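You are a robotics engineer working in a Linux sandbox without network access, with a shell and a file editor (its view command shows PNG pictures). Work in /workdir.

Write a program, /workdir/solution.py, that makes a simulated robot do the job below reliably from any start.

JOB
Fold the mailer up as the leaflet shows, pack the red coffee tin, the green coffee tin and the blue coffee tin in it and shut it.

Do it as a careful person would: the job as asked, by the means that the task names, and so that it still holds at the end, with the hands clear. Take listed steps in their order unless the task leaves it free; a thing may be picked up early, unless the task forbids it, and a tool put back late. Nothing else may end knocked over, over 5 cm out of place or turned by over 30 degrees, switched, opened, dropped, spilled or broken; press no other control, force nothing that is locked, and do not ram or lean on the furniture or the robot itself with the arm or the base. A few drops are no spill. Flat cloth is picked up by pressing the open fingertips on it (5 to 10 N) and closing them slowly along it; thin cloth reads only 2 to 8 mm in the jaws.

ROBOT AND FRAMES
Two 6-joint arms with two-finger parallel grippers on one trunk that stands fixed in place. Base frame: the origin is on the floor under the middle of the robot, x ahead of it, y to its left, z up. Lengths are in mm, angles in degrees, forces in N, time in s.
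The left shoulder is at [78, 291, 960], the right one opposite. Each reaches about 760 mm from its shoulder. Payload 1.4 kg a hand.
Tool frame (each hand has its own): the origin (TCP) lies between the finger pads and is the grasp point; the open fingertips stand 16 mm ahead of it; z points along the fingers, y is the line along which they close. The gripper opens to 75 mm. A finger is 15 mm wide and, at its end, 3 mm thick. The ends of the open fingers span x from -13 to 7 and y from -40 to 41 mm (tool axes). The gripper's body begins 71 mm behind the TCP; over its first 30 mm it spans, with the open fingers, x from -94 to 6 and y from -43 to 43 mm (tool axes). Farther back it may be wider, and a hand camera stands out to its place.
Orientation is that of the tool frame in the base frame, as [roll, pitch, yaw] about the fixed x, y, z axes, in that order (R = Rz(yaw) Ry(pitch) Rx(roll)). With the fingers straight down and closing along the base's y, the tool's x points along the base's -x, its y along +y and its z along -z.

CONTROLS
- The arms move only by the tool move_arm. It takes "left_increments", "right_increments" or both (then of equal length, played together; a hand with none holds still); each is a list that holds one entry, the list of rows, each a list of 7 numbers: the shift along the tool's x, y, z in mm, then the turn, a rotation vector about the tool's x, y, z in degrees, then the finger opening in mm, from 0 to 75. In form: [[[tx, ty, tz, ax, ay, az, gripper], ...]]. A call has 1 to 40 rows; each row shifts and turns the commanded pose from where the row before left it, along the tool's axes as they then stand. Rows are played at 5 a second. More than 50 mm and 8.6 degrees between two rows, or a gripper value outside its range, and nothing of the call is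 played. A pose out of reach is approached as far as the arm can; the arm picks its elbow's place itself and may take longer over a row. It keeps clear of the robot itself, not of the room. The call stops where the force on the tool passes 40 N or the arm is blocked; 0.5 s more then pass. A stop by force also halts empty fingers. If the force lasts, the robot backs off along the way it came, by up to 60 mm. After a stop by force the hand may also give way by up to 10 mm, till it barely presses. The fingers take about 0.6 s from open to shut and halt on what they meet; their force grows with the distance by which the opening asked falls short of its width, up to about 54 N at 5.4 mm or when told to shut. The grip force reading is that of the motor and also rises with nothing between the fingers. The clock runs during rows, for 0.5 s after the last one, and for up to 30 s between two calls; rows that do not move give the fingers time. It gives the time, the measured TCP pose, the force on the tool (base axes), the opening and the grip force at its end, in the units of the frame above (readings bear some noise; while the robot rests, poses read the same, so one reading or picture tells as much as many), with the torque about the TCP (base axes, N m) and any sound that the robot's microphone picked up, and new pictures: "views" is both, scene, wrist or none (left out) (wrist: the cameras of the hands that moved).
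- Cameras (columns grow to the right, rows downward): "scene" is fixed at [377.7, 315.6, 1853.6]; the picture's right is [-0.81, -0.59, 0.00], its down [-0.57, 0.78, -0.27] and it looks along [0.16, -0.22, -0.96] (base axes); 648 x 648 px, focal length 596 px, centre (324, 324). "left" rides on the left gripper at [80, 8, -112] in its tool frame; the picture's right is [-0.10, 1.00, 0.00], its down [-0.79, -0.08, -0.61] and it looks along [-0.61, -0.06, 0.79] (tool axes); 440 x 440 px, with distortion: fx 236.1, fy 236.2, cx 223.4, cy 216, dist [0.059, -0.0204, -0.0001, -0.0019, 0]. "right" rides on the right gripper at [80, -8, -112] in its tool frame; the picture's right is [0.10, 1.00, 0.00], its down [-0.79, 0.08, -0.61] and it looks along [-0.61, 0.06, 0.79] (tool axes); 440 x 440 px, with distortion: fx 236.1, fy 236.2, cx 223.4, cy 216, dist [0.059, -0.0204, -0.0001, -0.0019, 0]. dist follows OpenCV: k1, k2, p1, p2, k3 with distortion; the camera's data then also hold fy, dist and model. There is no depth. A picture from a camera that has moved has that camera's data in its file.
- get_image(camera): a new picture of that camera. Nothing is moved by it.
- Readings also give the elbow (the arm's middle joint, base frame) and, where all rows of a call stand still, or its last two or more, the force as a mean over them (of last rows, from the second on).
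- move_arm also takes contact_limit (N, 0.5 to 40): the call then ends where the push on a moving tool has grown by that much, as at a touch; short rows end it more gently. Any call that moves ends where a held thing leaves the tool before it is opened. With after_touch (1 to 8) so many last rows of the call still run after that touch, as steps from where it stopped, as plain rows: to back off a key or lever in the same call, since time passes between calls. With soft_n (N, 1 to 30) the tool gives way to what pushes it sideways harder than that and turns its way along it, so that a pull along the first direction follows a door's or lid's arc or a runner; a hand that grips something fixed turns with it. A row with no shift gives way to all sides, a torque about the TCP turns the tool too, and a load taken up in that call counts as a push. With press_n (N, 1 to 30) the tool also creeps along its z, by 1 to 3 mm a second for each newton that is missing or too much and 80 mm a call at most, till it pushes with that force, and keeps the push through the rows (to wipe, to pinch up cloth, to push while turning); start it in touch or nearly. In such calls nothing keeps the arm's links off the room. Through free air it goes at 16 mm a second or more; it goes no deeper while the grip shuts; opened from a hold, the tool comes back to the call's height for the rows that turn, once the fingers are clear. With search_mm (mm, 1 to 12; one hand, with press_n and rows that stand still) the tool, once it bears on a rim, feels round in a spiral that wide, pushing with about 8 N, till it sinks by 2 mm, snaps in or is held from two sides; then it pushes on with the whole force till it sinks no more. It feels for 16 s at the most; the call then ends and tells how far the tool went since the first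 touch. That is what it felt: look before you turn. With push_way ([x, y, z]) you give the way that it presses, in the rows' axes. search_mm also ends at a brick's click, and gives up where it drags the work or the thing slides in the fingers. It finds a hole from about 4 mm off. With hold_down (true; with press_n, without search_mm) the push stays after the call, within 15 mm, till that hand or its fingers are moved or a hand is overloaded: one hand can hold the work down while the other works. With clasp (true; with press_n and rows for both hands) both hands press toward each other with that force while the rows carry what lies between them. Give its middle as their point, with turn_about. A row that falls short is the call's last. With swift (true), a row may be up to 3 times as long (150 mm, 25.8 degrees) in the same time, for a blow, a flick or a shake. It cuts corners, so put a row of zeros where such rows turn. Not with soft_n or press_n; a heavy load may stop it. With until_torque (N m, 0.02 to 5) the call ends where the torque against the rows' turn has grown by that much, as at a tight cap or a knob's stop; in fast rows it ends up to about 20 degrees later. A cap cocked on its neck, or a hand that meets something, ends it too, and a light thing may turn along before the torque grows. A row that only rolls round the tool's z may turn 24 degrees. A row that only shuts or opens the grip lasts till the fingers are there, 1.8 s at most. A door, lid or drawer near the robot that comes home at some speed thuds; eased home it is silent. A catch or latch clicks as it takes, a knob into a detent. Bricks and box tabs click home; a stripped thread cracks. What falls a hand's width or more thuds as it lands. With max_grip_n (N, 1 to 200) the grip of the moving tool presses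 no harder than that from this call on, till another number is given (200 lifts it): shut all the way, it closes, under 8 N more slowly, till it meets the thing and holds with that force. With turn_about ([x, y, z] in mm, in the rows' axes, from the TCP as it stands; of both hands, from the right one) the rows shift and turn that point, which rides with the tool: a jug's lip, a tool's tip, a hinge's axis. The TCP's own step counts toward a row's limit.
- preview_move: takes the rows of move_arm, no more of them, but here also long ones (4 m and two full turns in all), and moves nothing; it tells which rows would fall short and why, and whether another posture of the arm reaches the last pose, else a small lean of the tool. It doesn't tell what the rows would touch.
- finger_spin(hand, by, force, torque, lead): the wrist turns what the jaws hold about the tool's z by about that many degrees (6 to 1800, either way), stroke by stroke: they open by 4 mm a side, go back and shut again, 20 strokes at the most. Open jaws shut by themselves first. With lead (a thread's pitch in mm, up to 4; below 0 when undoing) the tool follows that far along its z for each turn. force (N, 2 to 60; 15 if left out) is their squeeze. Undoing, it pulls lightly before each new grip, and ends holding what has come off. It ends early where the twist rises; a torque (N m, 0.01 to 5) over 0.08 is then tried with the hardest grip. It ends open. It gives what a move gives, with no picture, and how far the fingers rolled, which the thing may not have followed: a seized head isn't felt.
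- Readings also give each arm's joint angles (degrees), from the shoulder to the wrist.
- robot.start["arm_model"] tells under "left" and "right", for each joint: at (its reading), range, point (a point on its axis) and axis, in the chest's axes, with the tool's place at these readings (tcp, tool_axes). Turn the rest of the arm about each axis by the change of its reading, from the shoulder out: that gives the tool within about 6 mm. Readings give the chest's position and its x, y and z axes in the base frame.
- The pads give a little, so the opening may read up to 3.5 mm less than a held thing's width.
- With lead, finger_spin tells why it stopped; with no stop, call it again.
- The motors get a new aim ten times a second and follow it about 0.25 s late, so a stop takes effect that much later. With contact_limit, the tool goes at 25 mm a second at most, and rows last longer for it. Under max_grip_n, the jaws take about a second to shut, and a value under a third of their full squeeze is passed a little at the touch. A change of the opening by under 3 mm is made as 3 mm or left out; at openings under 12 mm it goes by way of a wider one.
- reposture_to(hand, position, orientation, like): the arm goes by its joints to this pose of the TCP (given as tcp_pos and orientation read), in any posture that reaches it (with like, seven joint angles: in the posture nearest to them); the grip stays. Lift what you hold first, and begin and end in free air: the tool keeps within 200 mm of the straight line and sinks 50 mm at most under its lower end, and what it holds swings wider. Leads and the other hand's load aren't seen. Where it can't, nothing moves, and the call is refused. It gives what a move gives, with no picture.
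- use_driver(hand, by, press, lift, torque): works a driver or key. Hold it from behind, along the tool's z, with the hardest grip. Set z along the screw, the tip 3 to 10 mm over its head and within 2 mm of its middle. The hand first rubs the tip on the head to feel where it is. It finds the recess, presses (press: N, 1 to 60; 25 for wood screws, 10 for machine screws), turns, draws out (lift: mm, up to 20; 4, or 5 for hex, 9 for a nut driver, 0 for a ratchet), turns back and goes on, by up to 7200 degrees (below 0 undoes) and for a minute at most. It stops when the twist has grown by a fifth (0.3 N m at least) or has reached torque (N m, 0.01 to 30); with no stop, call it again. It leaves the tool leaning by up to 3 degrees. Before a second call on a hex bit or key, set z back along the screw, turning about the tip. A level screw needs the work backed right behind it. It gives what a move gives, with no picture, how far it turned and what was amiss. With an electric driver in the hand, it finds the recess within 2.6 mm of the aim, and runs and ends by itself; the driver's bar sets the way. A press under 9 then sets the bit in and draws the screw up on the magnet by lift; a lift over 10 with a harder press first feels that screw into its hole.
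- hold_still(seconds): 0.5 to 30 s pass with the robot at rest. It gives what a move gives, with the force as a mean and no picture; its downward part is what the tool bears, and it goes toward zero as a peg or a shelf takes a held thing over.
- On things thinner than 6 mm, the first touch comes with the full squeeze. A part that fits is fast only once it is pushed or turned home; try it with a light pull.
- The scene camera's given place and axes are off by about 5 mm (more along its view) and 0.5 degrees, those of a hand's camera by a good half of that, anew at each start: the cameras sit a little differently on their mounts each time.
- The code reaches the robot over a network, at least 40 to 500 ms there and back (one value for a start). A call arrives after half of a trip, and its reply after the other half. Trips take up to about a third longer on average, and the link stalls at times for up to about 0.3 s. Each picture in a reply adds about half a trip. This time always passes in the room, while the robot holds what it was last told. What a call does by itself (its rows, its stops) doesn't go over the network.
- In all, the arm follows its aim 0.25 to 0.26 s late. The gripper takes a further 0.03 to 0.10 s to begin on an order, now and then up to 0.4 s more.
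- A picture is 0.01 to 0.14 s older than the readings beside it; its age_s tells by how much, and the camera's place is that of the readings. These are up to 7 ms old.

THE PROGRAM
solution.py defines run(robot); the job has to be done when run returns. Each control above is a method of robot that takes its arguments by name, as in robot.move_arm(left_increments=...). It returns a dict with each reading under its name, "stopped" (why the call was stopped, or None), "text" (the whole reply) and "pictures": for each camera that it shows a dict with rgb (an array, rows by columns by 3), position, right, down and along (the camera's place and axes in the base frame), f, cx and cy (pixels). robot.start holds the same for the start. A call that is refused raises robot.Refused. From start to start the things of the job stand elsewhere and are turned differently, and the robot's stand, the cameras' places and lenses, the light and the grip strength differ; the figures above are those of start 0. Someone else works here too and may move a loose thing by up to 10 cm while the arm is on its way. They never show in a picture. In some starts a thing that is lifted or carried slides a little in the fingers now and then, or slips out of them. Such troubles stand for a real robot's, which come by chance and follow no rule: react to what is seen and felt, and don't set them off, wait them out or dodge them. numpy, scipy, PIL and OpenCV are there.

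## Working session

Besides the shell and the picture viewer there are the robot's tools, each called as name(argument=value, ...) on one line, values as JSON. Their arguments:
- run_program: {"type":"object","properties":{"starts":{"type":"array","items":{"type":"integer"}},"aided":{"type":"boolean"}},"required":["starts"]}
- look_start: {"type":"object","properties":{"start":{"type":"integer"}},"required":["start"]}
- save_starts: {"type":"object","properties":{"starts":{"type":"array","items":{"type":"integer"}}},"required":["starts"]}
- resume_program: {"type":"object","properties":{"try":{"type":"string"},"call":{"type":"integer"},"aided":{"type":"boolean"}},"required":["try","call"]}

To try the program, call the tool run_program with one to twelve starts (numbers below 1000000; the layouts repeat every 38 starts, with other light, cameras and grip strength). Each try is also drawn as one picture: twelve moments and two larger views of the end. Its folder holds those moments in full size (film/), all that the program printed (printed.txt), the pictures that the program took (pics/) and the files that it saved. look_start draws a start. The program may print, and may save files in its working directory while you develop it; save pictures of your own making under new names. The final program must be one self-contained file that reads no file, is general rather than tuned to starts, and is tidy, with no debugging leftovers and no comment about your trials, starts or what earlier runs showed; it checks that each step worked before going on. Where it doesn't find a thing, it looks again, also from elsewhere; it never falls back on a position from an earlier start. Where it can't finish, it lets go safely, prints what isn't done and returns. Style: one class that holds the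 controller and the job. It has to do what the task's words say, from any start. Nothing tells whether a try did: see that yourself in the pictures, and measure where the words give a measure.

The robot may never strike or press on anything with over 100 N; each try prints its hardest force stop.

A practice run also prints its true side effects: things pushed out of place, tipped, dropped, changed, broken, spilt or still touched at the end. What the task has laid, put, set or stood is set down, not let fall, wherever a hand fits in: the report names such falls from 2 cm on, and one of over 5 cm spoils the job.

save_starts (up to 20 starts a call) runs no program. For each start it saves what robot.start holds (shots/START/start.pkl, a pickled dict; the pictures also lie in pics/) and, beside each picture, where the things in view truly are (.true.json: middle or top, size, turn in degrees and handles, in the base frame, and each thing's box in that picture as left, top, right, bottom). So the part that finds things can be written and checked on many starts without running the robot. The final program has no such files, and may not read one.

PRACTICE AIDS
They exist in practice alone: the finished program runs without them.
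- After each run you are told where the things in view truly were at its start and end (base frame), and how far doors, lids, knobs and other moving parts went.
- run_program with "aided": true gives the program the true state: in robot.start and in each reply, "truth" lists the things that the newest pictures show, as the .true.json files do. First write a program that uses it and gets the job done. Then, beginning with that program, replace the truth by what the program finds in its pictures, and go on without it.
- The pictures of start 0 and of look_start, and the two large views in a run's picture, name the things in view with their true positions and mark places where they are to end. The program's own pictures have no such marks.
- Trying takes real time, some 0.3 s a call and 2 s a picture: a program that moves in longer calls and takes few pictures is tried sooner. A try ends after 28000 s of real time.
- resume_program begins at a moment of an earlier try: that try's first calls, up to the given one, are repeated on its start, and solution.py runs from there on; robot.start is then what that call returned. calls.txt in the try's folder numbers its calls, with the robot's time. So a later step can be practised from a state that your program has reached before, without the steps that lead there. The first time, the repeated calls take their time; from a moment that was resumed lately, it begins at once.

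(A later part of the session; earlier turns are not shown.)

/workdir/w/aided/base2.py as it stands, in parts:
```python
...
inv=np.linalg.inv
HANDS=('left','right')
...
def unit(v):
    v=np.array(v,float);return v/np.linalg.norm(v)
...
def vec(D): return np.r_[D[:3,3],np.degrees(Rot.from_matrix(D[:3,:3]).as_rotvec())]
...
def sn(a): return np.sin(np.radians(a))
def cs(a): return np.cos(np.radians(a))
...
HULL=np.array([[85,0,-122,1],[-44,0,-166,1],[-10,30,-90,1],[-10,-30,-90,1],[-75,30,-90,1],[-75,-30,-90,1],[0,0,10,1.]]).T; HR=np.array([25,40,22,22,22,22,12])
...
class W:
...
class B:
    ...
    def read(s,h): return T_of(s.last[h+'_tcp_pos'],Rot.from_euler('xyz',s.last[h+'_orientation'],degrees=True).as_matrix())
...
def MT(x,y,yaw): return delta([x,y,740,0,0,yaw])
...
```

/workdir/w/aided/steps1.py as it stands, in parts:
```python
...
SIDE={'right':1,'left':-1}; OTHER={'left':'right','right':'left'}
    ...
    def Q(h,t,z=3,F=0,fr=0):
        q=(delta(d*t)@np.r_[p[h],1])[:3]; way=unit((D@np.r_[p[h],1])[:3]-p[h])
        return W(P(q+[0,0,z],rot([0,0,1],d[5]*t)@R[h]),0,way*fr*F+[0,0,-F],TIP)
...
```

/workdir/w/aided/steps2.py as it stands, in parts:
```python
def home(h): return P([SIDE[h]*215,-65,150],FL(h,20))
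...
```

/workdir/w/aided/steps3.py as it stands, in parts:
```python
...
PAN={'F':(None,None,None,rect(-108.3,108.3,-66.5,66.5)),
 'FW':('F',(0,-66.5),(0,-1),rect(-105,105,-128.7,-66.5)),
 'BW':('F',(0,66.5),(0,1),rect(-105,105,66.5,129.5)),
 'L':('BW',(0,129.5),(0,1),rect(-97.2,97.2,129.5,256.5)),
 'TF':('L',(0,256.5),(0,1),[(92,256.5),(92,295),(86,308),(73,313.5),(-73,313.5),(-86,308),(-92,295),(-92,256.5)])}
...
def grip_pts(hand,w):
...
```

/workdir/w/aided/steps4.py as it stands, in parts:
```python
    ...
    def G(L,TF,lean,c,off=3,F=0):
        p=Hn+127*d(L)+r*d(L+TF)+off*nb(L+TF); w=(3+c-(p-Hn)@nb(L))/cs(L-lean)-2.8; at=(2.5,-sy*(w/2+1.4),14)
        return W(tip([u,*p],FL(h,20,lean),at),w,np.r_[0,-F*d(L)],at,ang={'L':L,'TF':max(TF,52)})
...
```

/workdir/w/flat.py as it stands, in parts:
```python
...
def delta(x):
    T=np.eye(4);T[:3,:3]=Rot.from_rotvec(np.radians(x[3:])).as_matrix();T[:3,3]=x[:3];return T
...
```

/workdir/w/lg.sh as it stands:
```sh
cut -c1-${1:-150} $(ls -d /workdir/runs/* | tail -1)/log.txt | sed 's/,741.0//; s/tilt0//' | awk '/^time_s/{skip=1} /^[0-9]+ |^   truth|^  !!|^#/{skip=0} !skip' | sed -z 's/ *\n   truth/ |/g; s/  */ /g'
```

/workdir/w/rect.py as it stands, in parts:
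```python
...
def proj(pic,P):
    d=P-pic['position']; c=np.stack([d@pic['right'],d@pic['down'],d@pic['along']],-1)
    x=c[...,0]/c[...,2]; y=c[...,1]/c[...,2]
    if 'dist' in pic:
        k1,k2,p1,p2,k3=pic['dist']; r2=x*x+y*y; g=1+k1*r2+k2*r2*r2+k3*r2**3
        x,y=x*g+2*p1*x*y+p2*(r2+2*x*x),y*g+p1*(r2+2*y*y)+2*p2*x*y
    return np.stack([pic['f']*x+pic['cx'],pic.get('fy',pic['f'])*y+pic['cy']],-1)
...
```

```bash
cd /workdir; python3 -c "
import pickle,numpy as np
L=pickle.load(open('w/lay.pkl','rb'))
for s,c,y,t in sorted(L,key=lambda l:-l[3][:,1].max()):
    print(s,[int(v) for v in c],int(y),t.astype(int).tolist())
"; ls -l --time-style=full-iso runs/04*/solution.py runs/04*/film.png | awk '{print $7,$9}' | cut -c1-8,19- | paste - - | head -10; tail -3 runs/048*/calls.txt | cut -c1-200; cat runs/048*/printed.txt | head
```

```text
23 [433, 205] -85 [[653, -190], [662, -96], [670, -1]]
27 [344, 232] -76 [[584, -7], [565, -100], [546, -193]]
1 [360, 254] -89 [[510, -53], [587, -109], [664, -164]]
29 [443, 223] -73 [[609, -62], [628, -155], [647, -248]]
2 [349, 216] -109 [[559, -70], [574, -164], [589, -258]]
36 [347, 272] -70 [[427, -168], [509, -120], [591, -72]]
17 [396, 258] -135 [[676, -160], [589, -120], [503, -81]]
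30 [293, 209] -76 [[567, -94], [474, -112], [381, -130]]
21 [375, 208] -80 [[471, -110], [380, -137], [289, -163]]
28 [367, 220] -63 [[527, -118], [432, -127], [338, -136]]
0 [409, 267] -108 [[682, -241], [609, -180], [536, -119]]
3 [435, 203] -103 [[570, -126], [477, -145], [384, -165]]
26 [347, 191] -77 [[570, -127], [541, -217], [512, -308]]
8 [338, 153] -106 [[488, -324], [493, -229], [497, -134]]
16 [373, 143] -110 [[454, -338], [472, -244], [490, -151]]
5 [427, 172] -98 [[607, -165], [620, -259], [633, -353]]
31 [466, 162] -68 [[621, -167], [526, -170], [431, -173]]
35 [340, 181] -75 [[516, -184], [424, -205], [331, -226]]
24 [380, 178] -74 [[531, -199], [436, -196], [341, -194]]
7 [438, 159] -124 [[489, -203], [421, -269], [352, -335]]
25 [472, 202] -72 [[621, -247], [528, -226], [435, -205]]
15 [415, 126] -113 [[474, -213], [381, -235], [289, -257]]
10 [377, 149] -123 [[295, -252], [388, -234], [481, -216]]
20 [427, 121] -92 [[423, -229], [517, -222], [612, -216]]
6 [370, 161] -94 [[244, -334], [320, -277], [395, -220]]
12 [311, 134] -116 [[443, -227], [538, -223], [633, -220]]
13 [360, 104] -84 [[503, -294], [416, -258], [328, -222]]
9 [425, 66] -107 [[693, -273], [601, -249], [509, -226]]
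37 [338, 70] -85 [[571, -418], [590, -325], [608, -232]]
32 [419, 65] -77 [[580, -233], [496, -277], [412, -322]]
19 [373, 115] -81 [[678, -323], [593, -279], [509, -236]]
34 [278, 90] -85 [[462, -237], [508, -320], [554, -403]]
33 [348, 135] -108 [[405, -245], [497, -266], [590, -286]]
4 [436, 68] -97 [[566, -267], [471, -273], [376, -279]]
22 [342, 74] -71 [[267, -285], [362, -282], [457, -278]]
14 [353, 66] -102 [[488, -280], [579, -307], [670, -334]]
18 [277, 31] -84 [[442, -334], [533, -308], [625, -282]]
11 [412, 68] -137 [[482, -327], [389, -308], [296, -289]]
00:00:00 runs/040_start14/film.png	21:10:07 runs/040_start14/solution.py
00:00:00 runs/041_start14/film.png	21:18:39 runs/041_start14/solution.py
00:00:00 runs/042_start14/film.png	21:40:46 runs/042_start14/solution.py
00:00:00 runs/043_start14/film.png	21:49:20 runs/043_start14/solution.py
00:00:00 runs/044_start14/film.png	21:54:58 runs/044_start14/solution.py
00:00:00 runs/045_start14/film.png	21:59:51 runs/045_start14/solution.py
00:00:00 runs/046_start14/film.png	22:11:49 runs/046_start14/solution.py
00:00:00 runs/047_start14/film.png	22:24:53 runs/047_start14/solution.py
00:00:00 runs/048_start14/film.png	22:30:24 runs/048_start14/solution.py
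266 732.0 s move_arm
267 742.7 s hold_still
268 743.0 s get_image
```

```bash
cd /workdir; python3 w/lay.py > /dev/null
```

```text
(no output)
```

View /workdir/w/m.png

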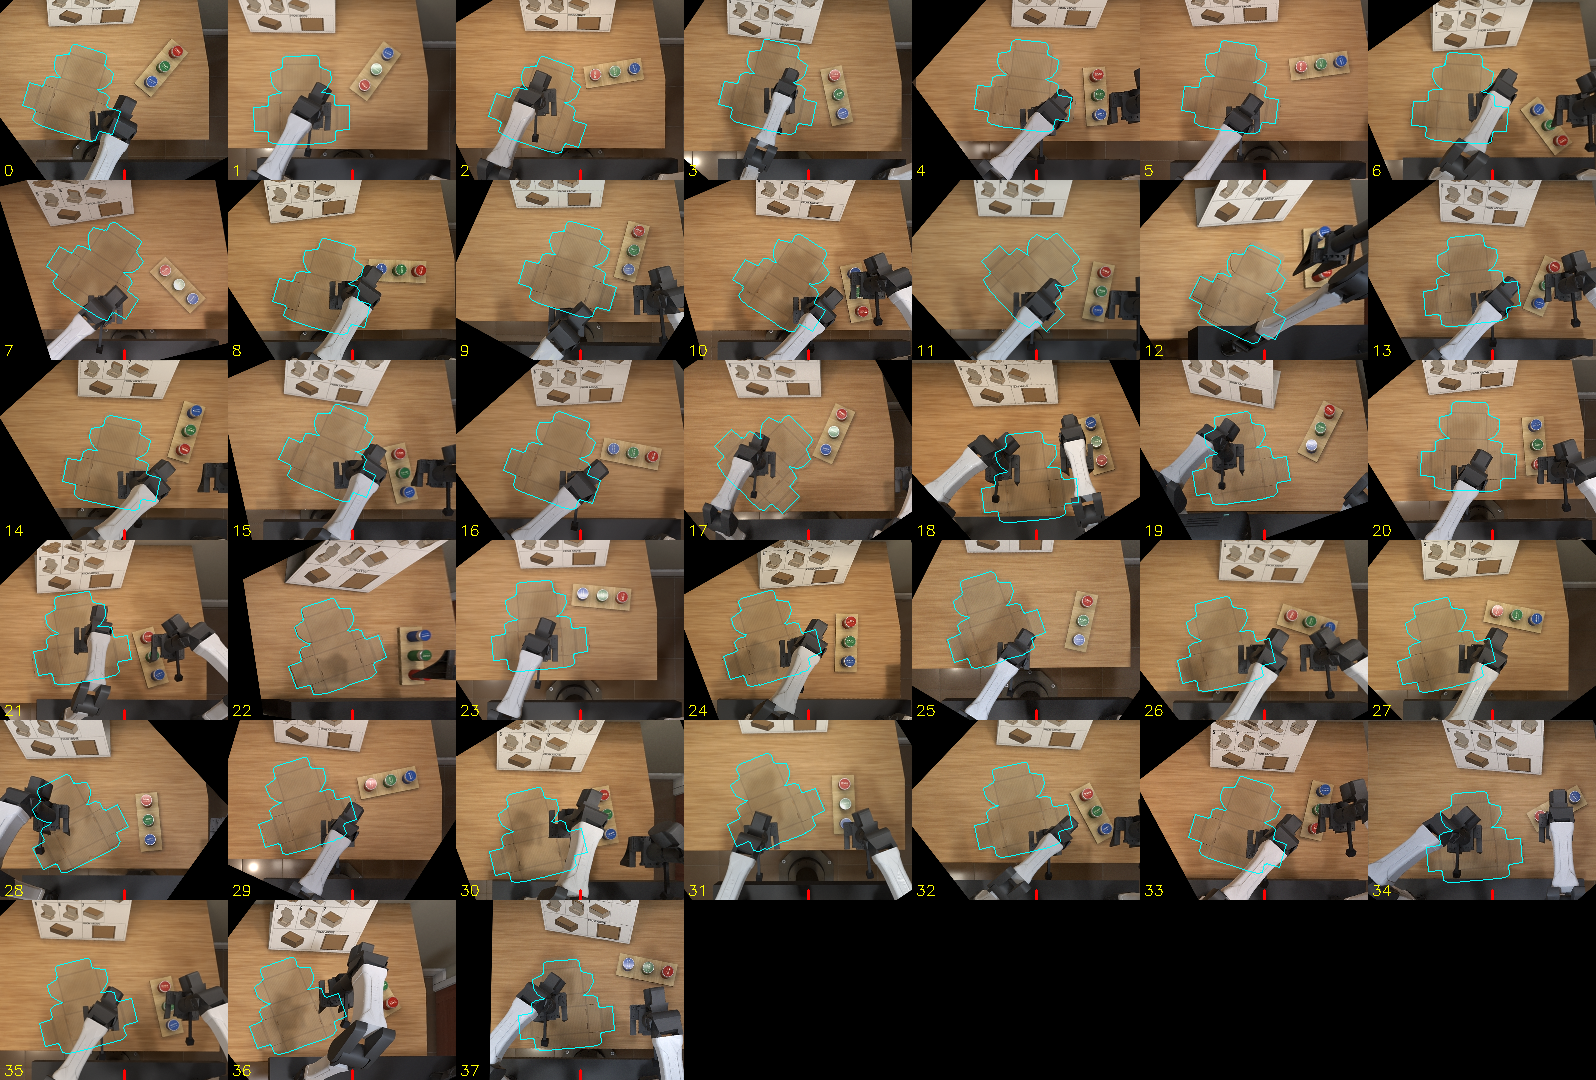

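```bash
cd /workdir; cat > w/feas.py <<'E'
import sys,io,contextlib;sys.path.insert(0,'w')
RESUME=None
for f in('base2','steps1','steps2','steps3','steps4'): exec(open(f'w/{f}.py').read())
def ikv(hand,T):
    x,z,p=T[...,:3,0],T[...,:3,2],T[...,:3,3]
    d=p-166.5*z-44*x-[60,300*-SIDE[hand],960.]; az=np.arctan2(d[...,1],d[...,0]); o=np.zeros_like(az)
    er=np.stack([np.cos(az),np.sin(az),o],-1); et=np.stack([-np.sin(az),np.cos(az),o],-1); dot=lambda a,b:(a*b).sum(-1)
    q5=np.arcsin(np.clip(dot(z,et),-1,1)); pit=np.arctan2(dot(z,er),z[...,2])%(2*np.pi)
    d4=er*np.sin(pit)[...,None]; d4[...,2]=np.cos(pit); J=d-73.9*d4; r=dot(J,er)-20; h=J[...,2]; L=np.hypot(r,h)
    e=np.arccos(np.clip((L*L-264**2-252.2**2)/(2*264*252.2),-1,1)); q2=np.arctan2(r,h)-np.arctan2(252.2*np.sin(e),264+252.2*np.cos(e)); q3=e+np.radians(13.77)
    x0=np.cross(et,d4); q6=np.arctan2(dot(x,np.cross(z,x0)),dot(x,x0))
    return np.degrees(np.stack([az,q2,q3,pit-q2-q3,q5,q6],-1)),L
def marginv(hand,T,which=False):
    q,L=ikv(hand,T); p=T@HULL
    m=np.stack([(np.hypot(np.maximum(p[...,0,:]-150,0),np.maximum(p[...,2,:]-850,0))-HR).min(-1),516-L,(88-abs(q[...,3]))*3,(88-abs(q[...,4]))*3,(118-abs(q[...,5]))*3,(118-q[...,1])*3,(175-q[...,2])*3],-1)
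    return m if which else m.min(-1)
class Rec:
    def __init__(s,M): s.M=M; s.T={h:home(h) for h in HANDS}; s.rec=[]; s.ang={}; s.clicks=0; s.g={h:0 for h in HANDS}; s.last={'truth':[]}
    def go(s,tag='',**kw):
        for h in HANDS:
            if h not in kw: continue
            v=kw[h]; v=v if isinstance(v,list) else [v]
            for w in v:
                w=W(*w) if isinstance(w,tuple) else w if isinstance(w,W) else W(w)
                if w.T is not None: s.T[h]=w.T
                if w.grip is not None: s.g[h]=w.grip
                s.rec.append((tag,h,s.T[h],s.g[h]))
    def aim(s,h): return s.T[h]
    now=aim
    def width(s,h): return 8
    def p(s,*a): pass
    def sync(s,*a): pass
def poses(fn,*a,**k):
    b=Rec(MT(400,130,-90)); fn(b,*a,**k); return b.rec
def fmap(rec,y,xs=range(330,471,20),yaws=range(-120,-44,5),skip=('home',),show=True):
    Ms=np.array([[MT(x,y,a) for a in yaws] for x in xs]); out={}
    for h in HANDS:
        T=np.array([r[2] for r in rec if r[1]==h and r[0] not in skip])
        if len(T): out[h]=marginv(h,Ms[:,:,None]@T,True).min(2)
    if show:
        print('     '+' | '.join(h[0]+''.join(f'{a:5d}' for a in yaws) for h in out))
        for i,x in enumerate(xs): print(x,' '+' | '.join(' '+''.join(f'{min(m.min(),99):4.0f}'+'BL456ab'[m.argmin()] if m.min()>-30 else '    .' for m in out[h][i]) for h in out))
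    return out
if __name__=='__main__':
    y=int(sys.argv[1])
    for n,rec in(('back',poses(backwall)),('front',poses(frontwall)),('Bears',poses(ear,'left',1)+poses(ear,'right',1)),('Fears',poses(ear,'left',-1)+poses(ear,'right',-1)),('flap',poses(flap,'right')+poses(flap,'left'))):
        print(n); fmap(rec,y,xs=range(330,451,30),yaws=range(-105,-54,10))
E
python3 w/feas.py 140; python3 w/feas.py 215
```

```text
back
     l -105  -95  -85  -75  -65  -55 | r -105  -95  -85  -75  -65  -55
330    -22L  28L  48B  32B  15B -14b |   -25B  -4B  18B  44B  73B  39L
360       .   2L  575  54B  36b   5b |    -1B  26B  48B  74B  77L   9L
390       . -24L  33L  675  504  234 |    29B  56B  78B  99B  47L -20L
420       .    .   8L  68L  584  334 |    57B  84B  99B  87L  18L    .
450       .    . -18L  41L  674  434 |    86B  99B  99L  58L -12L    .
front
     l -105  -95  -85  -75  -65  -55 | r -105  -95  -85  -75  -65  -55
330       . -116  126  386  55B  46B |   -25B -25B -22B -22B -15B  11B
360    -286  -56  206  506  72B  48B |   -25B -22B -21B  -6B  15B  40B
390    -246  -06  286  606  95B  59B |    -8B   1B   9B  24B  44B  70B
420    -216   46  346  676  996  78B |    22B  30B  38B  53B  74L  51L
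450       .   86  396  746  996  99B |    52B  60B  68B  70L  50L  27L
Bears
     l -105  -95  -85  -75  -65  -55 | r -105  -95  -85  -75  -65  -55
330     39L  59B  36B  12B -10B    . |     5b  36B  59B  82B  37L -30L
360     14L  68L  56B  30B  15b    . |    24b  56B  886  75L   7L    .
390    -13L  44L  81B  45B  28B   64 |    376  666  936  45L -23L    .
420       .  19L  80L  68B  39B  27B |    446  726  79L  15L    .    .
450       .  -7L  55L  915  60B  38B |    506  776  50L -14L    .    .
Fears
     l -105  -95  -85  -75  -65  -55 | r -105  -95  -85  -75  -65  -55
330       .    . -22B -25B    .    . |   -25B -22B  11B  47B  77B  586
360       . -206   7B -22B -30b    . |   -22B   7B  41B  73B  75L  38L
390       .  -96  306   8B -25B -25B |     8B  37B  71B  86L  49L  13L
420       .  -16  376  36b   3B -25B |    38B  67B  93L  60L  23L -194
450       .   66  436  56b  25b   1B |    68B  97B  68L  33L  -3L    .
flap
     l -105  -95  -85  -75  -65  -55 | r -105  -95  -85  -75  -65  -55
330      94  17B  -1B -11B -14B    . |   -11B  -1B  17B  38B  64B    .
360     -54  354  25B   4B -11B -23b |     4B  25B  46B  68B  36L    .
390    -274  254  54B  31B  -6B -11B |    31B  54B  76B  71L   6L    .
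420       .  114  624  60B  21B -10B |    60B  83B  90L  42L -24L    .
450       . -104  534  90B  50B  13B |    71L  73L  69L  13L    .    .
back
     l -105  -95  -85  -75  -65  -55 | r -105  -95  -85  -75  -65  -55
330       . -20L  235  32B  15B   1B |   -25B  -4B  18B  44B  73B  20L
360       .    .   4L  425  39B  29B |    -1B  26B  48B  74B  61L  -9L
390       .    . -18L  37L  625  48b |    29B  56B  78B  99L  33L    .
420       .    .    .  16L  655  584 |    57B  84B  99B  74L   4L    .
450       .    .    .  -5L  55L  644 |    776  996  99L  45L -25L    .
front
     l -105  -95  -85  -75  -65  -55 | r -105  -95  -85  -75  -65  -55
330       .    .    . -156   56  276 |   -25B -25B -22B -22B -15B  11B
360       .    . -236  -16  236  48B |   -25B -22B -21B  -6B  15B  40B
390       .    . -146  116  396  59B |    -8B   1B   9B  24B  44B  25L
420       . -296  -66  216  526  78B |    22B  30B  38B  41L  24L   3L
450       . -246   26  316  646  99B |    42L  40L  33L  20L   2L -19L
Bears
     l -105  -95  -85  -75  -65  -55 | r -105  -95  -85  -75  -65  -55
330       .  264  36B  12B -10B -25B |     56  36B  59B  78L  17L    .
360       .  17L  56B  30B  20B -12B |    146  456  736  51L -11L    .
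390       . -144  47L  45B  28B  12B |    226  526  796  24L    .    .
420       . -28L  27L  68B  39B  27B |    296  586  55L  -4L    .    .
450       .    .   6L  67L  60B  38B |    356  636  27L    .    .    .
Fears
     l -105  -95  -85  -75  -65  -55 | r -105  -95  -85  -75  -65  -55
330       .    .    .    . -25B -28b |   -25B -22B  11B  47B  53L  17L
360       .    .    . -22B -25B -29b |   -22B   7B  41B  64L  30L  -6L
390       .    .    .   8B -25B -25B |     8B  37B  71L  41L   7L -30L
420       .    . -186  236   3B -25B |    38B  67B  49L  18L -17L    .
450       .    .  -56  336  33B   1B |    68B  51L  25L  -6L    .    .
flap
     l -105  -95  -85  -75  -65  -55 | r -105  -95  -85  -75  -65  -55
330       .   34  -1B -11B -14B -22B |   -11B  -1B  17B  38B  43L -22L
360       .  -84  25B   4B -11B -11B |     4B  25B  46B  62L  15L    .
390       . -234  214  31B  -6B -11B |    31B  48L  49L  45L -13L    .
420       .    .  124  584  21B -10B |    27L  32L  32L  24L    .    .
450       .    .  -14  544  50B  13B |    11L  15L  14L  -4L    .    .
```

```bash
cd /workdir; cat > w/leaf.py <<'E'
import sys;sys.path.insert(0,'w')
import pickle,numpy as np,cv2
from rect import proj
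L=pickle.load(open('w/lay.pkl','rb')); out={}; ims=[]
for s,c,yaw,t in L:
    pic=pickle.load(open(f'shots/{s}/start.pkl','rb'))['pictures']['scene']
    Y,X=np.meshgrid(np.arange(700,-300,-4.),np.arange(1000,100,-4.))
    q=proj(pic,np.stack([X,Y,X*0+741],-1)).astype(np.float32)
    im=cv2.remap(cv2.GaussianBlur(pic['rgb'],(0,0),1),q[...,0],q[...,1],cv2.INTER_LINEAR).astype(np.float32)+4
    sat=np.log(im[...,0]/im[...,2]); lum=im.sum(2); wood=np.median(sat[(X>400)&(X<700)]); wl=np.median(lum[(X>400)&(X<700)])
    m=((sat<.4*wood)&(lum>.75*wl)&(X>620)).astype(np.uint8)
    m=cv2.morphologyEx(cv2.morphologyEx(m,cv2.MORPH_OPEN,np.ones((3,3))),cv2.MORPH_CLOSE,np.ones((5,5)))
    n,lab,st,_=cv2.connectedComponentsWithStats(m); k=1+np.argmax(st[1:,4]*(st[1:,1]<5)); m=lab==k
    P=np.stack([X[m],Y[m]],1); hull=cv2.convexHull(P.astype(np.float32))[:,0]; out[s]=hull
    w=(sat>.6*wood)&(lum>.55*wl); col=(abs(Y[0]-c[1]-200)<150)|(abs(Y[0]+100)<100); f=w[:,col].mean(1); edge=X[np.nonzero(f>.35)[0].max(),0]
    print(s,'x',c[0],'leaf',P[:,0].min(),'y',P[P[:,0]<P[:,0].min()+50,1].min(),P[P[:,0]<P[:,0].min()+50,1].max(),'edge',edge,'d',c[0]-edge,'sat',round(wood,2),end=' | ' if s%2==0 else '\n')
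    out[s]=(hull,edge)
pickle.dump(out,open('w/leaf.pkl','wb'))
E
python3 w/leaf.py | sed 's/\.0//g'
```

```text
0 x 409 leaf 824 y -52 380 edge 252 d 157 sat 0.57 | 1 x 360 leaf 792 y 88 524 edge 208 d 152 sat 0.6
2 x 349 leaf 796 y -152 280 edge 212 d 137 sat 0.66 | 3 x 435 leaf 736 y -28 400 edge 196 d 239 sat 0.59
4 x 436 leaf 816 y -296 124 edge 236 d 200 sat 0.58 | 5 x 427 leaf 824 y -64 372 edge 184 d 243 sat 0.62
6 x 370 leaf 700 y -124 300 edge 168 d 202 sat 0.65 | 7 x 438 leaf 724 y 120 392 edge 208 d 230 sat 0.59
8 x 338 leaf 740 y -4 416 edge 200 d 138 sat 0.66 | 9 x 425 leaf 816 y -108 328 edge 148 d 277 sat 0.54
10 x 377 leaf 748 y -172 260 edge 156 d 221 sat 0.65 | 11 x 412 leaf 768 y -144 292 edge 208 d 204 sat 0.55
12 x 311 leaf 720 y -104 328 edge 224 d 87 sat 0.58 | 13 x 360 leaf 720 y -176 260 edge 172 d 188 sat 0.58
14 x 353 leaf 760 y -208 232 edge 212 d 141 sat 0.63 | 15 x 415 leaf 724 y -100 260 edge 176 d 239 sat 0.54
16 x 373 leaf 724 y -212 224 edge 168 d 205 sat 0.6 | 17 x 396 leaf 768 y -60 368 edge 200 d 196 sat 0.62
18 x 277 leaf 724 y -104 332 edge 172 d 105 sat 0.69 | 19 x 373 leaf 712 y -52 216 edge 200 d 173 sat 0.54
20 x 427 leaf 780 y -100 324 edge 156 d 271 sat 0.59 | 21 x 375 leaf 688 y 12 436 edge 156 d 219 sat 0.67
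22 x 342 leaf 692 y -152 324 edge 164 d 178 sat 0.58 | 23 x 433 leaf 812 y -128 308 edge 156 d 277 sat 0.57
24 x 380 leaf 712 y -180 244 edge 160 d 220 sat 0.68 | 25 x 472 leaf 892 y -84 356 edge 168 d 304 sat 0.54
26 x 347 leaf 740 y -216 224 edge 152 d 195 sat 0.64 | 27 x 344 leaf 760 y -84 344 edge 160 d 184 sat 0.65
28 x 367 leaf 760 y 72 516 edge 212 d 155 sat 0.53 | 29 x 443 leaf 800 y -48 384 edge 256 d 187 sat 0.59
30 x 293 leaf 696 y -24 416 edge 156 d 137 sat 0.65 | 31 x 466 leaf 888 y -96 344 edge 304 d 162 sat 0.56
32 x 419 leaf 808 y -240 196 edge 240 d 179 sat 0.58 | 33 x 348 leaf 692 y -168 268 edge 164 d 184 sat 0.64
34 x 278 leaf 680 y -248 180 edge 164 d 114 sat 0.55 | 35 x 340 leaf 752 y -8 424 edge 160 d 180 sat 0.67
36 x 347 leaf 688 y -20 416 edge 152 d 195 sat 0.57 | 37 x 338 leaf 736 y -256 56 edge 212 d 126 sat 0.42
```

```bash
cd /workdir; cat > w/feas2.py <<'E'
from feas import *
import flat
LAY=pickle.load(open('w/lay.pkl','rb')); LEAF=pickle.load(open('w/leaf.pkl','rb'))
def field(P):
    m=np.ones((600,600),np.uint8); i=np.clip(np.round(P[:,:2]/2+300).astype(int),0,599); m[i[:,1],i[:,0]]=0
    return cv2.distanceTransform(m,cv2.DIST_L2,5)*2
def footprint(names):
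    m=np.zeros((600,600),np.uint8)
    for k in names: cv2.fillPoly(m,[np.round(np.array(PAN[k][3])/2+300).astype(np.int32)],1)
    v,u=np.nonzero(m); return np.stack([u*2-600.,v*2-600.,u*0],1)
def cloud(rec):
    P=[];prev={}
    for tag,h,T,w in rec:
        if tag=='home': prev.pop(h,None); continue
        A=prev.get(h,T) if tag not in('pre',) else T; d=vec(inv(A)@T); n=int(np.linalg.norm(d[:3])/10)+1
        for i in range(1,n+1):
            X=A@delta(d*i/n); P.append(grip_pts(h,w)@X[:3,:3].T+X[:3,3])
        prev[h]=T
    return np.concatenate(P)
def obstacles(s):
    t=LAY[s][3]; c=t.mean(0); a=unit(t[np.argmax(np.linalg.norm(t-c,axis=1))]-c); n=np.array([-a[1],a[0]])
    B=np.array([c+a*i+n*j for i in np.linspace(-145,145,30) for j in np.linspace(-55,55,12)])
    H=LEAF[s][0]; Lf=np.concatenate([np.linspace(H[i-1],H[i],20) for i in range(len(H))])
    return t,B,Lf[Lf[:,0]<900]
class Stage:
    def __init__(s,rec,names,extra=np.zeros((0,3))):
        s.rec=rec; P=np.r_[cloud(rec),footprint(names),extra]
        s.ft=field(P[P[:,2]<47+10]); s.fb=field(P[P[:,2]<10+8]); Q=P.copy(); Q[:,1]-=.3*Q[:,2]; s.fl=field(Q)
        s.G=np.stack(np.meshgrid(np.arange(330,491,10.),np.arange(0,301,10.),np.arange(-110,-54,5.),indexing='ij'),-1).reshape(-1,3)
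        Ms=np.array([MT(*g) for g in s.G]); s.m={}
        for h in HANDS:
            T=np.array([r[2] for r in rec if r[1]==h and r[0]!='home'])
            s.m[h]=marginv(h,Ms[:,None]@T).min(1) if len(T) else np.full(len(Ms),99)
    def look(s,F,P):
        d=P[None]-s.G[:,None,:2]; c,n=cs(s.G[:,2:]),sn(s.G[:,2:]); u=d[...,0]*c+d[...,1]*n; v=-d[...,0]*n+d[...,1]*c
        return F[np.clip(np.round(v/2+300).astype(int),0,599),np.clip(np.round(u/2+300).astype(int),0,599)].min(1)
    def best(s,k):
        t,B,Lf=obstacles(k); m=np.stack([s.m['left'],s.m['right'],s.look(s.ft,t)-27.5,s.look(s.fb,B),s.look(s.fl,Lf),s.G[:,0]-(LAY[k][1][0]-85)],1)
        sc=np.minimum(m,40).min(1)+.01*np.minimum(m,40).mean(1); i=sc.argmax(); return s.G[i],np.minimum(m[i],99)
UP=[k for k in PAN if k not in('L','TF','LWG','RWG','BW','LBE','RBE')]
if __name__=='__main__':
    S1=Stage(poses(backwall),PAN)
    S2=Stage(poses(frontwall)+sum((poses(ear,h,f) for h in HANDS for f in(1,-1)),[])+poses(flap,'right')+poses(flap,'left'),UP)
    for k in range(38):
        (g1,m1),(g2,m2)=S1.best(k),S2.best(k)
        f=lambda v:' '.join(f'{x:.0f}' for x in v)
        print(k,'|',f(g1),':',f(m1[:5]),'|',f(g2),':',f(m2[:4]))
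E
cd /workdir; PYTHONPATH=w python3 w/feas2.py
```

```text
Traceback (most recent call last):
  File "/workdir/w/feas2.py", line 1, in <module>
    from feas import *
  File "/workdir/w/feas.py", line 3, in <module>
    for f in('base2','steps1','steps2','steps3','steps4'): exec(open(f'w/{f}.py').read())
                                                           ~~~~^^^^^^^^^^^^^^^^^^^^^^^^^^
  File "<string>", line 1, in <module>
ModuleNotFoundError: No module named 'cv2'
```

```bash
cd /workdir; echo $PYTHONPATH; python3 w/feas2.py
```

```text
0 | 370 170 -80 : 55 70 58 42 99 | 400 200 -75 : 18 20 20 33
1 | 360 270 -65 : 38 42 65 48 99 | 400 60 -105 : 12 2 32 4
2 | 340 150 -80 : 47 40 78 40 99 | 410 40 -100 : 42 18 18 32
3 | 390 180 -75 : 61 99 45 40 44 | 400 200 -75 : 18 20 20 38
4 | 400 60 -85 : 59 88 41 42 99 | 420 100 -80 : 45 45 44 60
5 | 390 50 -75 : 53 99 72 42 99 | 420 20 -100 : 38 28 37 82
6 | 340 130 -80 : 47 40 64 44 46 | 420 160 -80 : 38 44 45 58
7 | 390 140 -80 : 63 90 57 44 46 | 420 160 -80 : 38 44 43 39
8 | 350 180 -75 : 46 64 48 40 91 | 400 200 -75 : 18 20 21 25
9 | 380 110 -85 : 59 68 69 42 99 | 420 140 -80 : 50 45 49 44
10 | 340 100 -80 : 47 40 49 44 99 | 420 150 -80 : 44 45 45 56
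11 | 370 40 -75 : 44 84 65 42 78 | 420 80 -80 : 42 45 42 80
12 | 340 100 -80 : 47 40 43 40 74 | 420 160 -80 : 38 44 46 72
13 | 340 130 -80 : 47 40 67 42 74 | 420 160 -80 : 38 44 44 99
14 | 340 50 -80 : 47 40 65 44 99 | 420 90 -80 : 43 45 48 45
15 | 370 110 -75 : 62 84 44 44 56 | 420 150 -80 : 44 45 39 51
16 | 340 180 -80 : 44 40 68 48 63 | 420 190 -80 : 20 35 20 22
17 | 370 250 -70 : 40 76 63 44 77 | 400 30 -105 : 23 2 31 4
18 | 340 0 -80 : 41 40 49 51 72 | 420 100 -80 : 45 45 48 99
19 | 340 60 -80 : 47 40 63 43 62 | 420 130 -80 : 52 45 49 45
20 | 390 110 -85 : 50 78 48 46 92 | 420 160 -80 : 38 44 42 73
21 | 340 210 -75 : 38 54 47 50 38 | 400 220 -75 : 12 13 11 22
22 | 340 60 -80 : 47 40 56 44 42 | 420 100 -80 : 45 45 47 63
23 | 390 160 -65 : 58 45 86 48 99 | 440 0 -95 : 57 50 47 99
24 | 340 150 -80 : 47 40 58 43 54 | 430 180 -80 : 29 28 36 62
25 | 430 140 -75 : 59 77 60 41 99 | 420 160 -80 : 38 44 34 48
26 | 340 100 -80 : 47 40 86 50 87 | 400 200 -75 : 18 20 22 50
27 | 350 200 -75 : 46 64 84 42 93 | 410 0 -105 : 21 12 16 46
28 | 350 210 -75 : 42 64 56 44 94 | 400 220 -75 : 12 13 12 34
29 | 400 160 -80 : 42 99 76 40 92 | 430 0 -100 : 34 38 52 52
30 | 340 210 -75 : 38 54 50 45 38 | 400 220 -75 : 12 13 8 24
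31 | 430 170 -75 : 41 74 58 43 99 | 430 190 -80 : 23 25 23 48
32 | 380 40 -90 : 57 56 61 41 99 | 420 140 -80 : 50 45 48 99
33 | 340 100 -80 : 47 40 60 44 45 | 420 140 -80 : 50 45 49 74
34 | 340 80 -80 : 47 40 42 42 42 | 420 130 -80 : 52 45 41 46
35 | 340 130 -80 : 47 40 49 50 92 | 410 160 -80 : 35 35 34 44
36 | 340 210 -75 : 38 54 72 70 35 | 410 240 -75 : -0 -5 5 56
37 | 340 0 -80 : 41 40 98 58 99 | 420 150 -80 : 44 45 47 99
```

```bash
cd /workdir; lg(){ cut -c1-190 runs/$1_*/log.txt | sed 's/,741.0//; s/tilt0//' | awk '/^time_s/{skip=1} /^[0-9]+ |^   truth|^  !!|^#/{skip=0} !skip' | sed -z 's/ *\n   truth/ |/g; s/  */ /g' | sed 's/ r \[[^]]*\] F/ F/'; }; lg 024 | head -64 | cut -c1-130; echo; lg 033 | cut -c1-150 | head -60
```

```text
4 press l [-140 -0.2 2.4] e [0.0 -0.2 -0.6] F [0.0 -1.8 8.5] w 0.0 
4 press r [140 -1.2 2.8] e [0.2 -1.2 -0.2] F [-1.2 -0.5 10.4] w 0.0 | @0,-0,-0
5 drag l [-209 -26 2.2] e [-2.9 -0.7 -0.8] F [3.3 2.9 8.8] w 0.0 
5 drag r [64 41 2.4] e [-2.7 4.7 -0.6] F [4.2 -2.4 6.8] w 0.0 | @-63,6,12 | @-63,6,12
# pinch (238, 0) right 10 25
11 down r [244 1.5 8.2] e [-1.1 1.5 -1.8] F [0.7 -0.1 0.0] w 74.8 | @0,-0,0
12 land r [246 -0.2 -0.6] e [0.5 -0.2 -0.6] F [1.2 -2.3 10.6] w 74.5 | @0,-0,0
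13 load r [173 -3.1 1.2] e [2.3 -2.9 -2.9] F [-8.1 -0.7 20] w 74.0 | @0,-0,0
# lever 36
14 load r [173 -3.3 -0.3] e [-0.3 -0.2 -0.8] F [-4.5 -0.3 23] w 74.0 | @0,-0,0
# lever 16
15 load r [171 -4.7 -0.3] e [-1.4 -1.3 0.8] F [-0.8 1.9 26] w 74.0 | @0,-0,0
# lever -20
16 close r [171 -4.0 -0.3] e [-1.3 -0.7 0.8] F [-1.5 0.9 26] w 68.5 | @1,-0,0
17 rot r [173 -4.7 -0.3] e [-1.0 -0.6 0.9] F [1.2 -0.9 27] w 68.2 | @1,-0,0 RIW=6 RWT=6
18 rot r [178 -3.8 1.2] e [3.6 0.2 2.4] F [-0.6 0.6 30] w 62.2 | @0,-0,0 RIW=32 | @0,-0,0 RIW=11 RWT=0
# pinch (-55, -128.7) left 0 44
23 down l [-55 -136 10.4] e [-0.4 -0.2 0.4] F [-0.1 -0.0 1.0] w 75.0 | @0,-0,0
24 land l [-55 -137 0.2] e [-0.3 -0.9 0.2] F [-1.0 -1.2 11.7] w 75.0 | @0,-0,0
25 load l [-56 -64 3.3] e [-0.9 -2.0 -1.4] F [-0.8 6.8 19.2] w 74.2 | @0,-0,0
# lever 31
26 load l [-54 -64 2.2] e [1.6 -0.3 -0.3] F [1.3 8.6 27] w 74.2 | @0,-0,0
# lever 35
27 load l [-53 -64 1.7] e [1.3 -0.3 0.3] F [0.7 6.7 28] w 74.2 | @0,-0,0
# lever 31
28 load l [-52 -65 0.9] e [1.4 -0.3 -0.0] F [3.2 6.2 29] w 74.2 | @0,-0,0
# lever 32
29 close l [-52 -65 1.3] e [1.3 -0.9 0.4] F [0.8 2.1 26] w 67.8 | @0,-2,0
30 rot l [-53 -68 1.6] e [-0.9 1.0 0.8] F [1.6 -1.9 28] w 66.5 | @0,-2,0 FW=12
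31 rot l [-54 -69 4.6] e [-1.6 -0.6 3.8] F [2.3 -0.1 34] w 64.8 | @0,-2,0 FW=37 | @-1,-3,0 FW=14
# pinch (-238, 0) left 0 113
35 down l [-248 -0.5 10.5] e [-2.7 -0.5 0.5] F [0.9 -1.1 1.4] w 74.8 | @0,-0,0
36 land l [-244 -0.2 -0.4] e [0.6 -0.2 -0.4] F [-0.7 -1.3 11.4] w 74.8 | @0,-0,0
37 load l [-172 -0.9 2.4] e [-2.3 -0.3 -2.0] F [5.6 -0.9 18.3] w 74.2 | @0,-0,0
# lever 30
38 load l [-170 -1.0 2.0] e [1.7 -0.1 0.4] F [-0.0 1.3 22] w 74.8 | @0,-0,0
# lever -40
39 close l [-168 -0.8 2.0] e [3.4 0.1 0.4] F [-0.0 0.4 23] w 69.0 | @-1,-0,0
40 rot l [-171 -1.2 1.9] e [0.2 -0.3 0.4] F [-1.6 0.6 28] w 68.5 | @-1,-0,0 LIW=7 LWT=6
41 rot l [-173 -1.5 1.7] e [-1.7 -0.7 0.3] F [-0.1 -2.4 28] w 62.0 | @0,-0,0 LIW=33 LWT=5 | @0,-0,0 LIW=10 LWT=0
# pinch (-150, 195) left 20 31
45 down l [-158 197 10.3] e [-0.9 1.9 0.3] F [1.0 0.6 0.1] w 75.0 | @0,-0,0
46 land l [-157 196 0.0] e [-0.1 1.3 0.0] F [0.8 2.6 9.3] w 75.0 | @0,-0,0
47 load l [-85 192 -0.1] e [-2.8 -4.4 -5.1] F [5.1 1.2 21] w 74.5 | @0,-0,0
# lever 16
48 load l [-84 191 -1.4] e [1.5 -0.8 -0.5] F [0.1 -0.3 24] w 75.0 | @0,-0,0
# lever -37
49 close l [-82 191 -0.7] e [2.9 -0.6 0.2] F [0.9 -0.5 23] w 67.0 | @-1,-0,0
50 rot l [-84 191 -1.0] e [2.6 -0.6 0.1] F [-1.0 -0.7 25] w 66.5 | @-1,-0,0 LWG=14
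51 rot l [-86 191 -2.6] e [0.1 -0.4 -1.6] F [-0.8 -1.1 27] w 59.5 | @-1,-0,0 LWG=40 | @-1,-0,0 LWG=15
57 hold r [76 -21 4.1] e [1.0 -1.1 1.1] F [-0.9 0.6 12.0] w 0.0 | @0,-0,0
58 under l [-145 198 3.8] e [-1.1 -0.4 0.5] F [-0.5 -2.6 0.5] w 0.0 | @0,1,0 LWG=16
59 lift l [-135 201 22] e [-5.3 4.3 -2.8] F [-4.4 3.1 -0.9] w 0.0 | @1,2,-1 LWG=35
60 sweep l [-125 163 94] e [0.2 3.1 -0.6] F [-1.4 4.7 -0.5] w 0.0 | @1,2,-1 LWG=22
61 sweep l [-125 67 133] e [-0.2 0.5 -0.4] F [0.6 -0.8 0.5] w 0.0 | @1,2,-1
62 sweep l [-124 0.5 118] e [0.5 0.0 2.3] F [-1.0 3.3 0.0] w 0.0 | @1,2,-1
 !! unhold right hand out of reach, approached as far as the arm can: row 5 (row 5: the arm would meet the robot's body; short by 
# calls 64

57 hold r [75 -28 2.9] e [0.5 -3.4 -0.1] F [-2.0 -0.0 21] w 0.0 | @0,-0,0
58 low l [-160 202 4.7] e [1.9 1.1 1.8] F [-1.4 1.9 0.5] w 74.5 | @0,-0,0
59 under l [-101 204 15.4] e [-5.6 4.4 -4.8] F [-1.7 2.6 -1.9] w 74.8 | @1,2,-1 BW=6 L=2 LWG=26
60 lift l [-101 101 130] e [-6.1 6.7 -2.7] F [-1.6 3.9 -3.7] w 74.8 | @1,2,-1 BW=73 L=8 LWG=33
61 out l [-175 186 65] e [-0.2 1.4 0.5] F [3.0 -3.0 0.8] w 74.5 | @1,2,-1 BW=28 L=0 LWG=17
63 under l [-105 199 10.9] e [-0.4 -1.0 0.0] F [-1.8 2.2 -1.2] w 0.0 | @1,2,-1
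64 sweep l [-94 27 140] e [-5.8 5.9 -1.8] F [-1.0 2.1 0.2] w 0.0 | @3,5,-3 BW=107 L=6 LWG=20
65 return l [-89 171 90] e [-0.9 1.5 1.9] F [-1.2 4.5 0.3] w 0.0 | @3,5,-3 BW=58 L=2
70 hold r [145 -40 3.6] e [1.5 -4.7 0.6] F [-2.0 0.5 24] w 0.0 | @3,-3,1 BW=56
71 sweep l [-87 -0.2 129] e [1.2 5.8 2.2] F [-0.2 2.3 1.3] w 0.0 | @3,-3,1 BW=115 L=5 RFE=1
72 sweep l [-87 -21 77] e [0.6 7.9 3.4] F [0.8 2.5 1.7] w 0.0 | @3,-3,1 BW=136 L=9 LBE=-2 RBE=-2
73 slide l [-86 15.5 42] e [1.9 -11.1 7.0] F [-6.2 -4.2 13.5] w 0.0 | @3,-3,1 BW=140 L=2 LBE=-7 RBE=-7
74 press l [-86 11.3 37] e [1.8 -12.6 5.4] F [-4.9 4.4 16.4] w 0.0 | @3,-3,1 BW=147 LBE=-22 RBE=-22
75 press l [-85 4.7 28] e [2.6 -14.6 5.0] F [-5.0 6.1 27] w 0.0 | @3,-3,1 BW=152 LBE=-36 RBE=-36
76 press l [-85 1.6 22] e [3.2 -16.7 0.6] F [-2.6 8.4 26] w 0.0 | @3,-3,1 BW=159 LBE=-63 RBE=-64
77 return l [-201 124 51] e [-0.7 -0.1 1.1] F [1.2 -3.0 1.0] w 0.0 | @3,-3,1 LBE=-31 RBE=-32
83 press l [-140 -43 3.0] e [0.1 -2.8 0.0] F [1.0 0.1 11.4] w 0.0 
83 press r [139 -40 4.1] e [-1.2 -0.5 1.1] F [0.3 0.3 11.0] w 0.0 | @-0,0,0
84 drag l [-147 -29 2.5] e [4.7 -29 -0.5] F [1.4 -6.5 12.7] w 0.0 
84 drag r [136 -24 2.6] e [8.0 -36 -0.4] F [3.2 -7.1 16.7] w 0.0 | @-5,16,1 | @-12,29,2 LWG=19
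92 hold l [-11.2 10.2 3.1] e [-1.2 -1.8 0.1] F [2.7 1.4 20] w 0.0 | @0,0,0 BW=85 L=1
93 down r [75 -138 6.9] e [-0.4 0.7 2.9] F [-0.5 -0.3 1.5] w 0.0 | @0,0,0
94 touch r [77 -128 3.9] e [1.6 -1.6 0.3] F [0.4 -8.0 6.0] w 0.0 | @0,0,0
95 lift r [78 -117 24] e [2.7 0.9 -1.8] F [-0.3 -7.4 -2.3] w 0.0 | @-1,1,1 FW=33
96 lift r [78 -71 53] e [2.5 0.0 1.8] F [3.6 -6.4 -1.8] w 0.0 | @-1,1,1 FW=85
97 over r [76 -33 42] e [1.5 1.3 1.8] F [1.7 -5.0 2.9] w 0.0 | @-1,1,1 FW=132 RFE=0
98 over r [77 -27 35] e [1.6 0.2 2.5] F [2.1 -6.7 10.2] w 0.0 | @-1,2,1 FW=142 LFE=-14 RFE=-14
99 over r [76 -21 26] e [1.1 1.1 0.6] F [0.8 -7.4 19.1] w 0.0 | @-1,2,1 FW=153 LFE=-50 RFE=-50
100 over r [76 -18.2 17.5] e [0.6 1.3 -1.1] F [0.8 -7.5 27] w 0.0 | @-1,2,1 FW=162 RFE=-79
101 back r [78 -102 112] e [2.7 -0.8 -2.6] F [0.7 -0.3 -1.8] w 0.0 | @-1,2,1 FW=91 RFE=-40
107 hold l [-40 -7.5 3.1] e [-0.4 -2.5 0.1] F [-1.1 -1.0 18.4] w 0.0 | @-0,0,-0 BW=81 L=-1
109 ear r [88 28 23] e [3.1 -2.3 -1.1] F [2.4 -2.6 1.5] w 0.0 | @-0,0,-0 BW=82 RBE=122 | @-0,0,-0 RBE=62
112 ear r [163 -127 34] e [78 -96 10.3] F [-0.7 1.9 -0.9] w 0.0 stopped in row 7 (right hand): the force on the tool passed its limit at 45 N (the rea
# calls 112
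```

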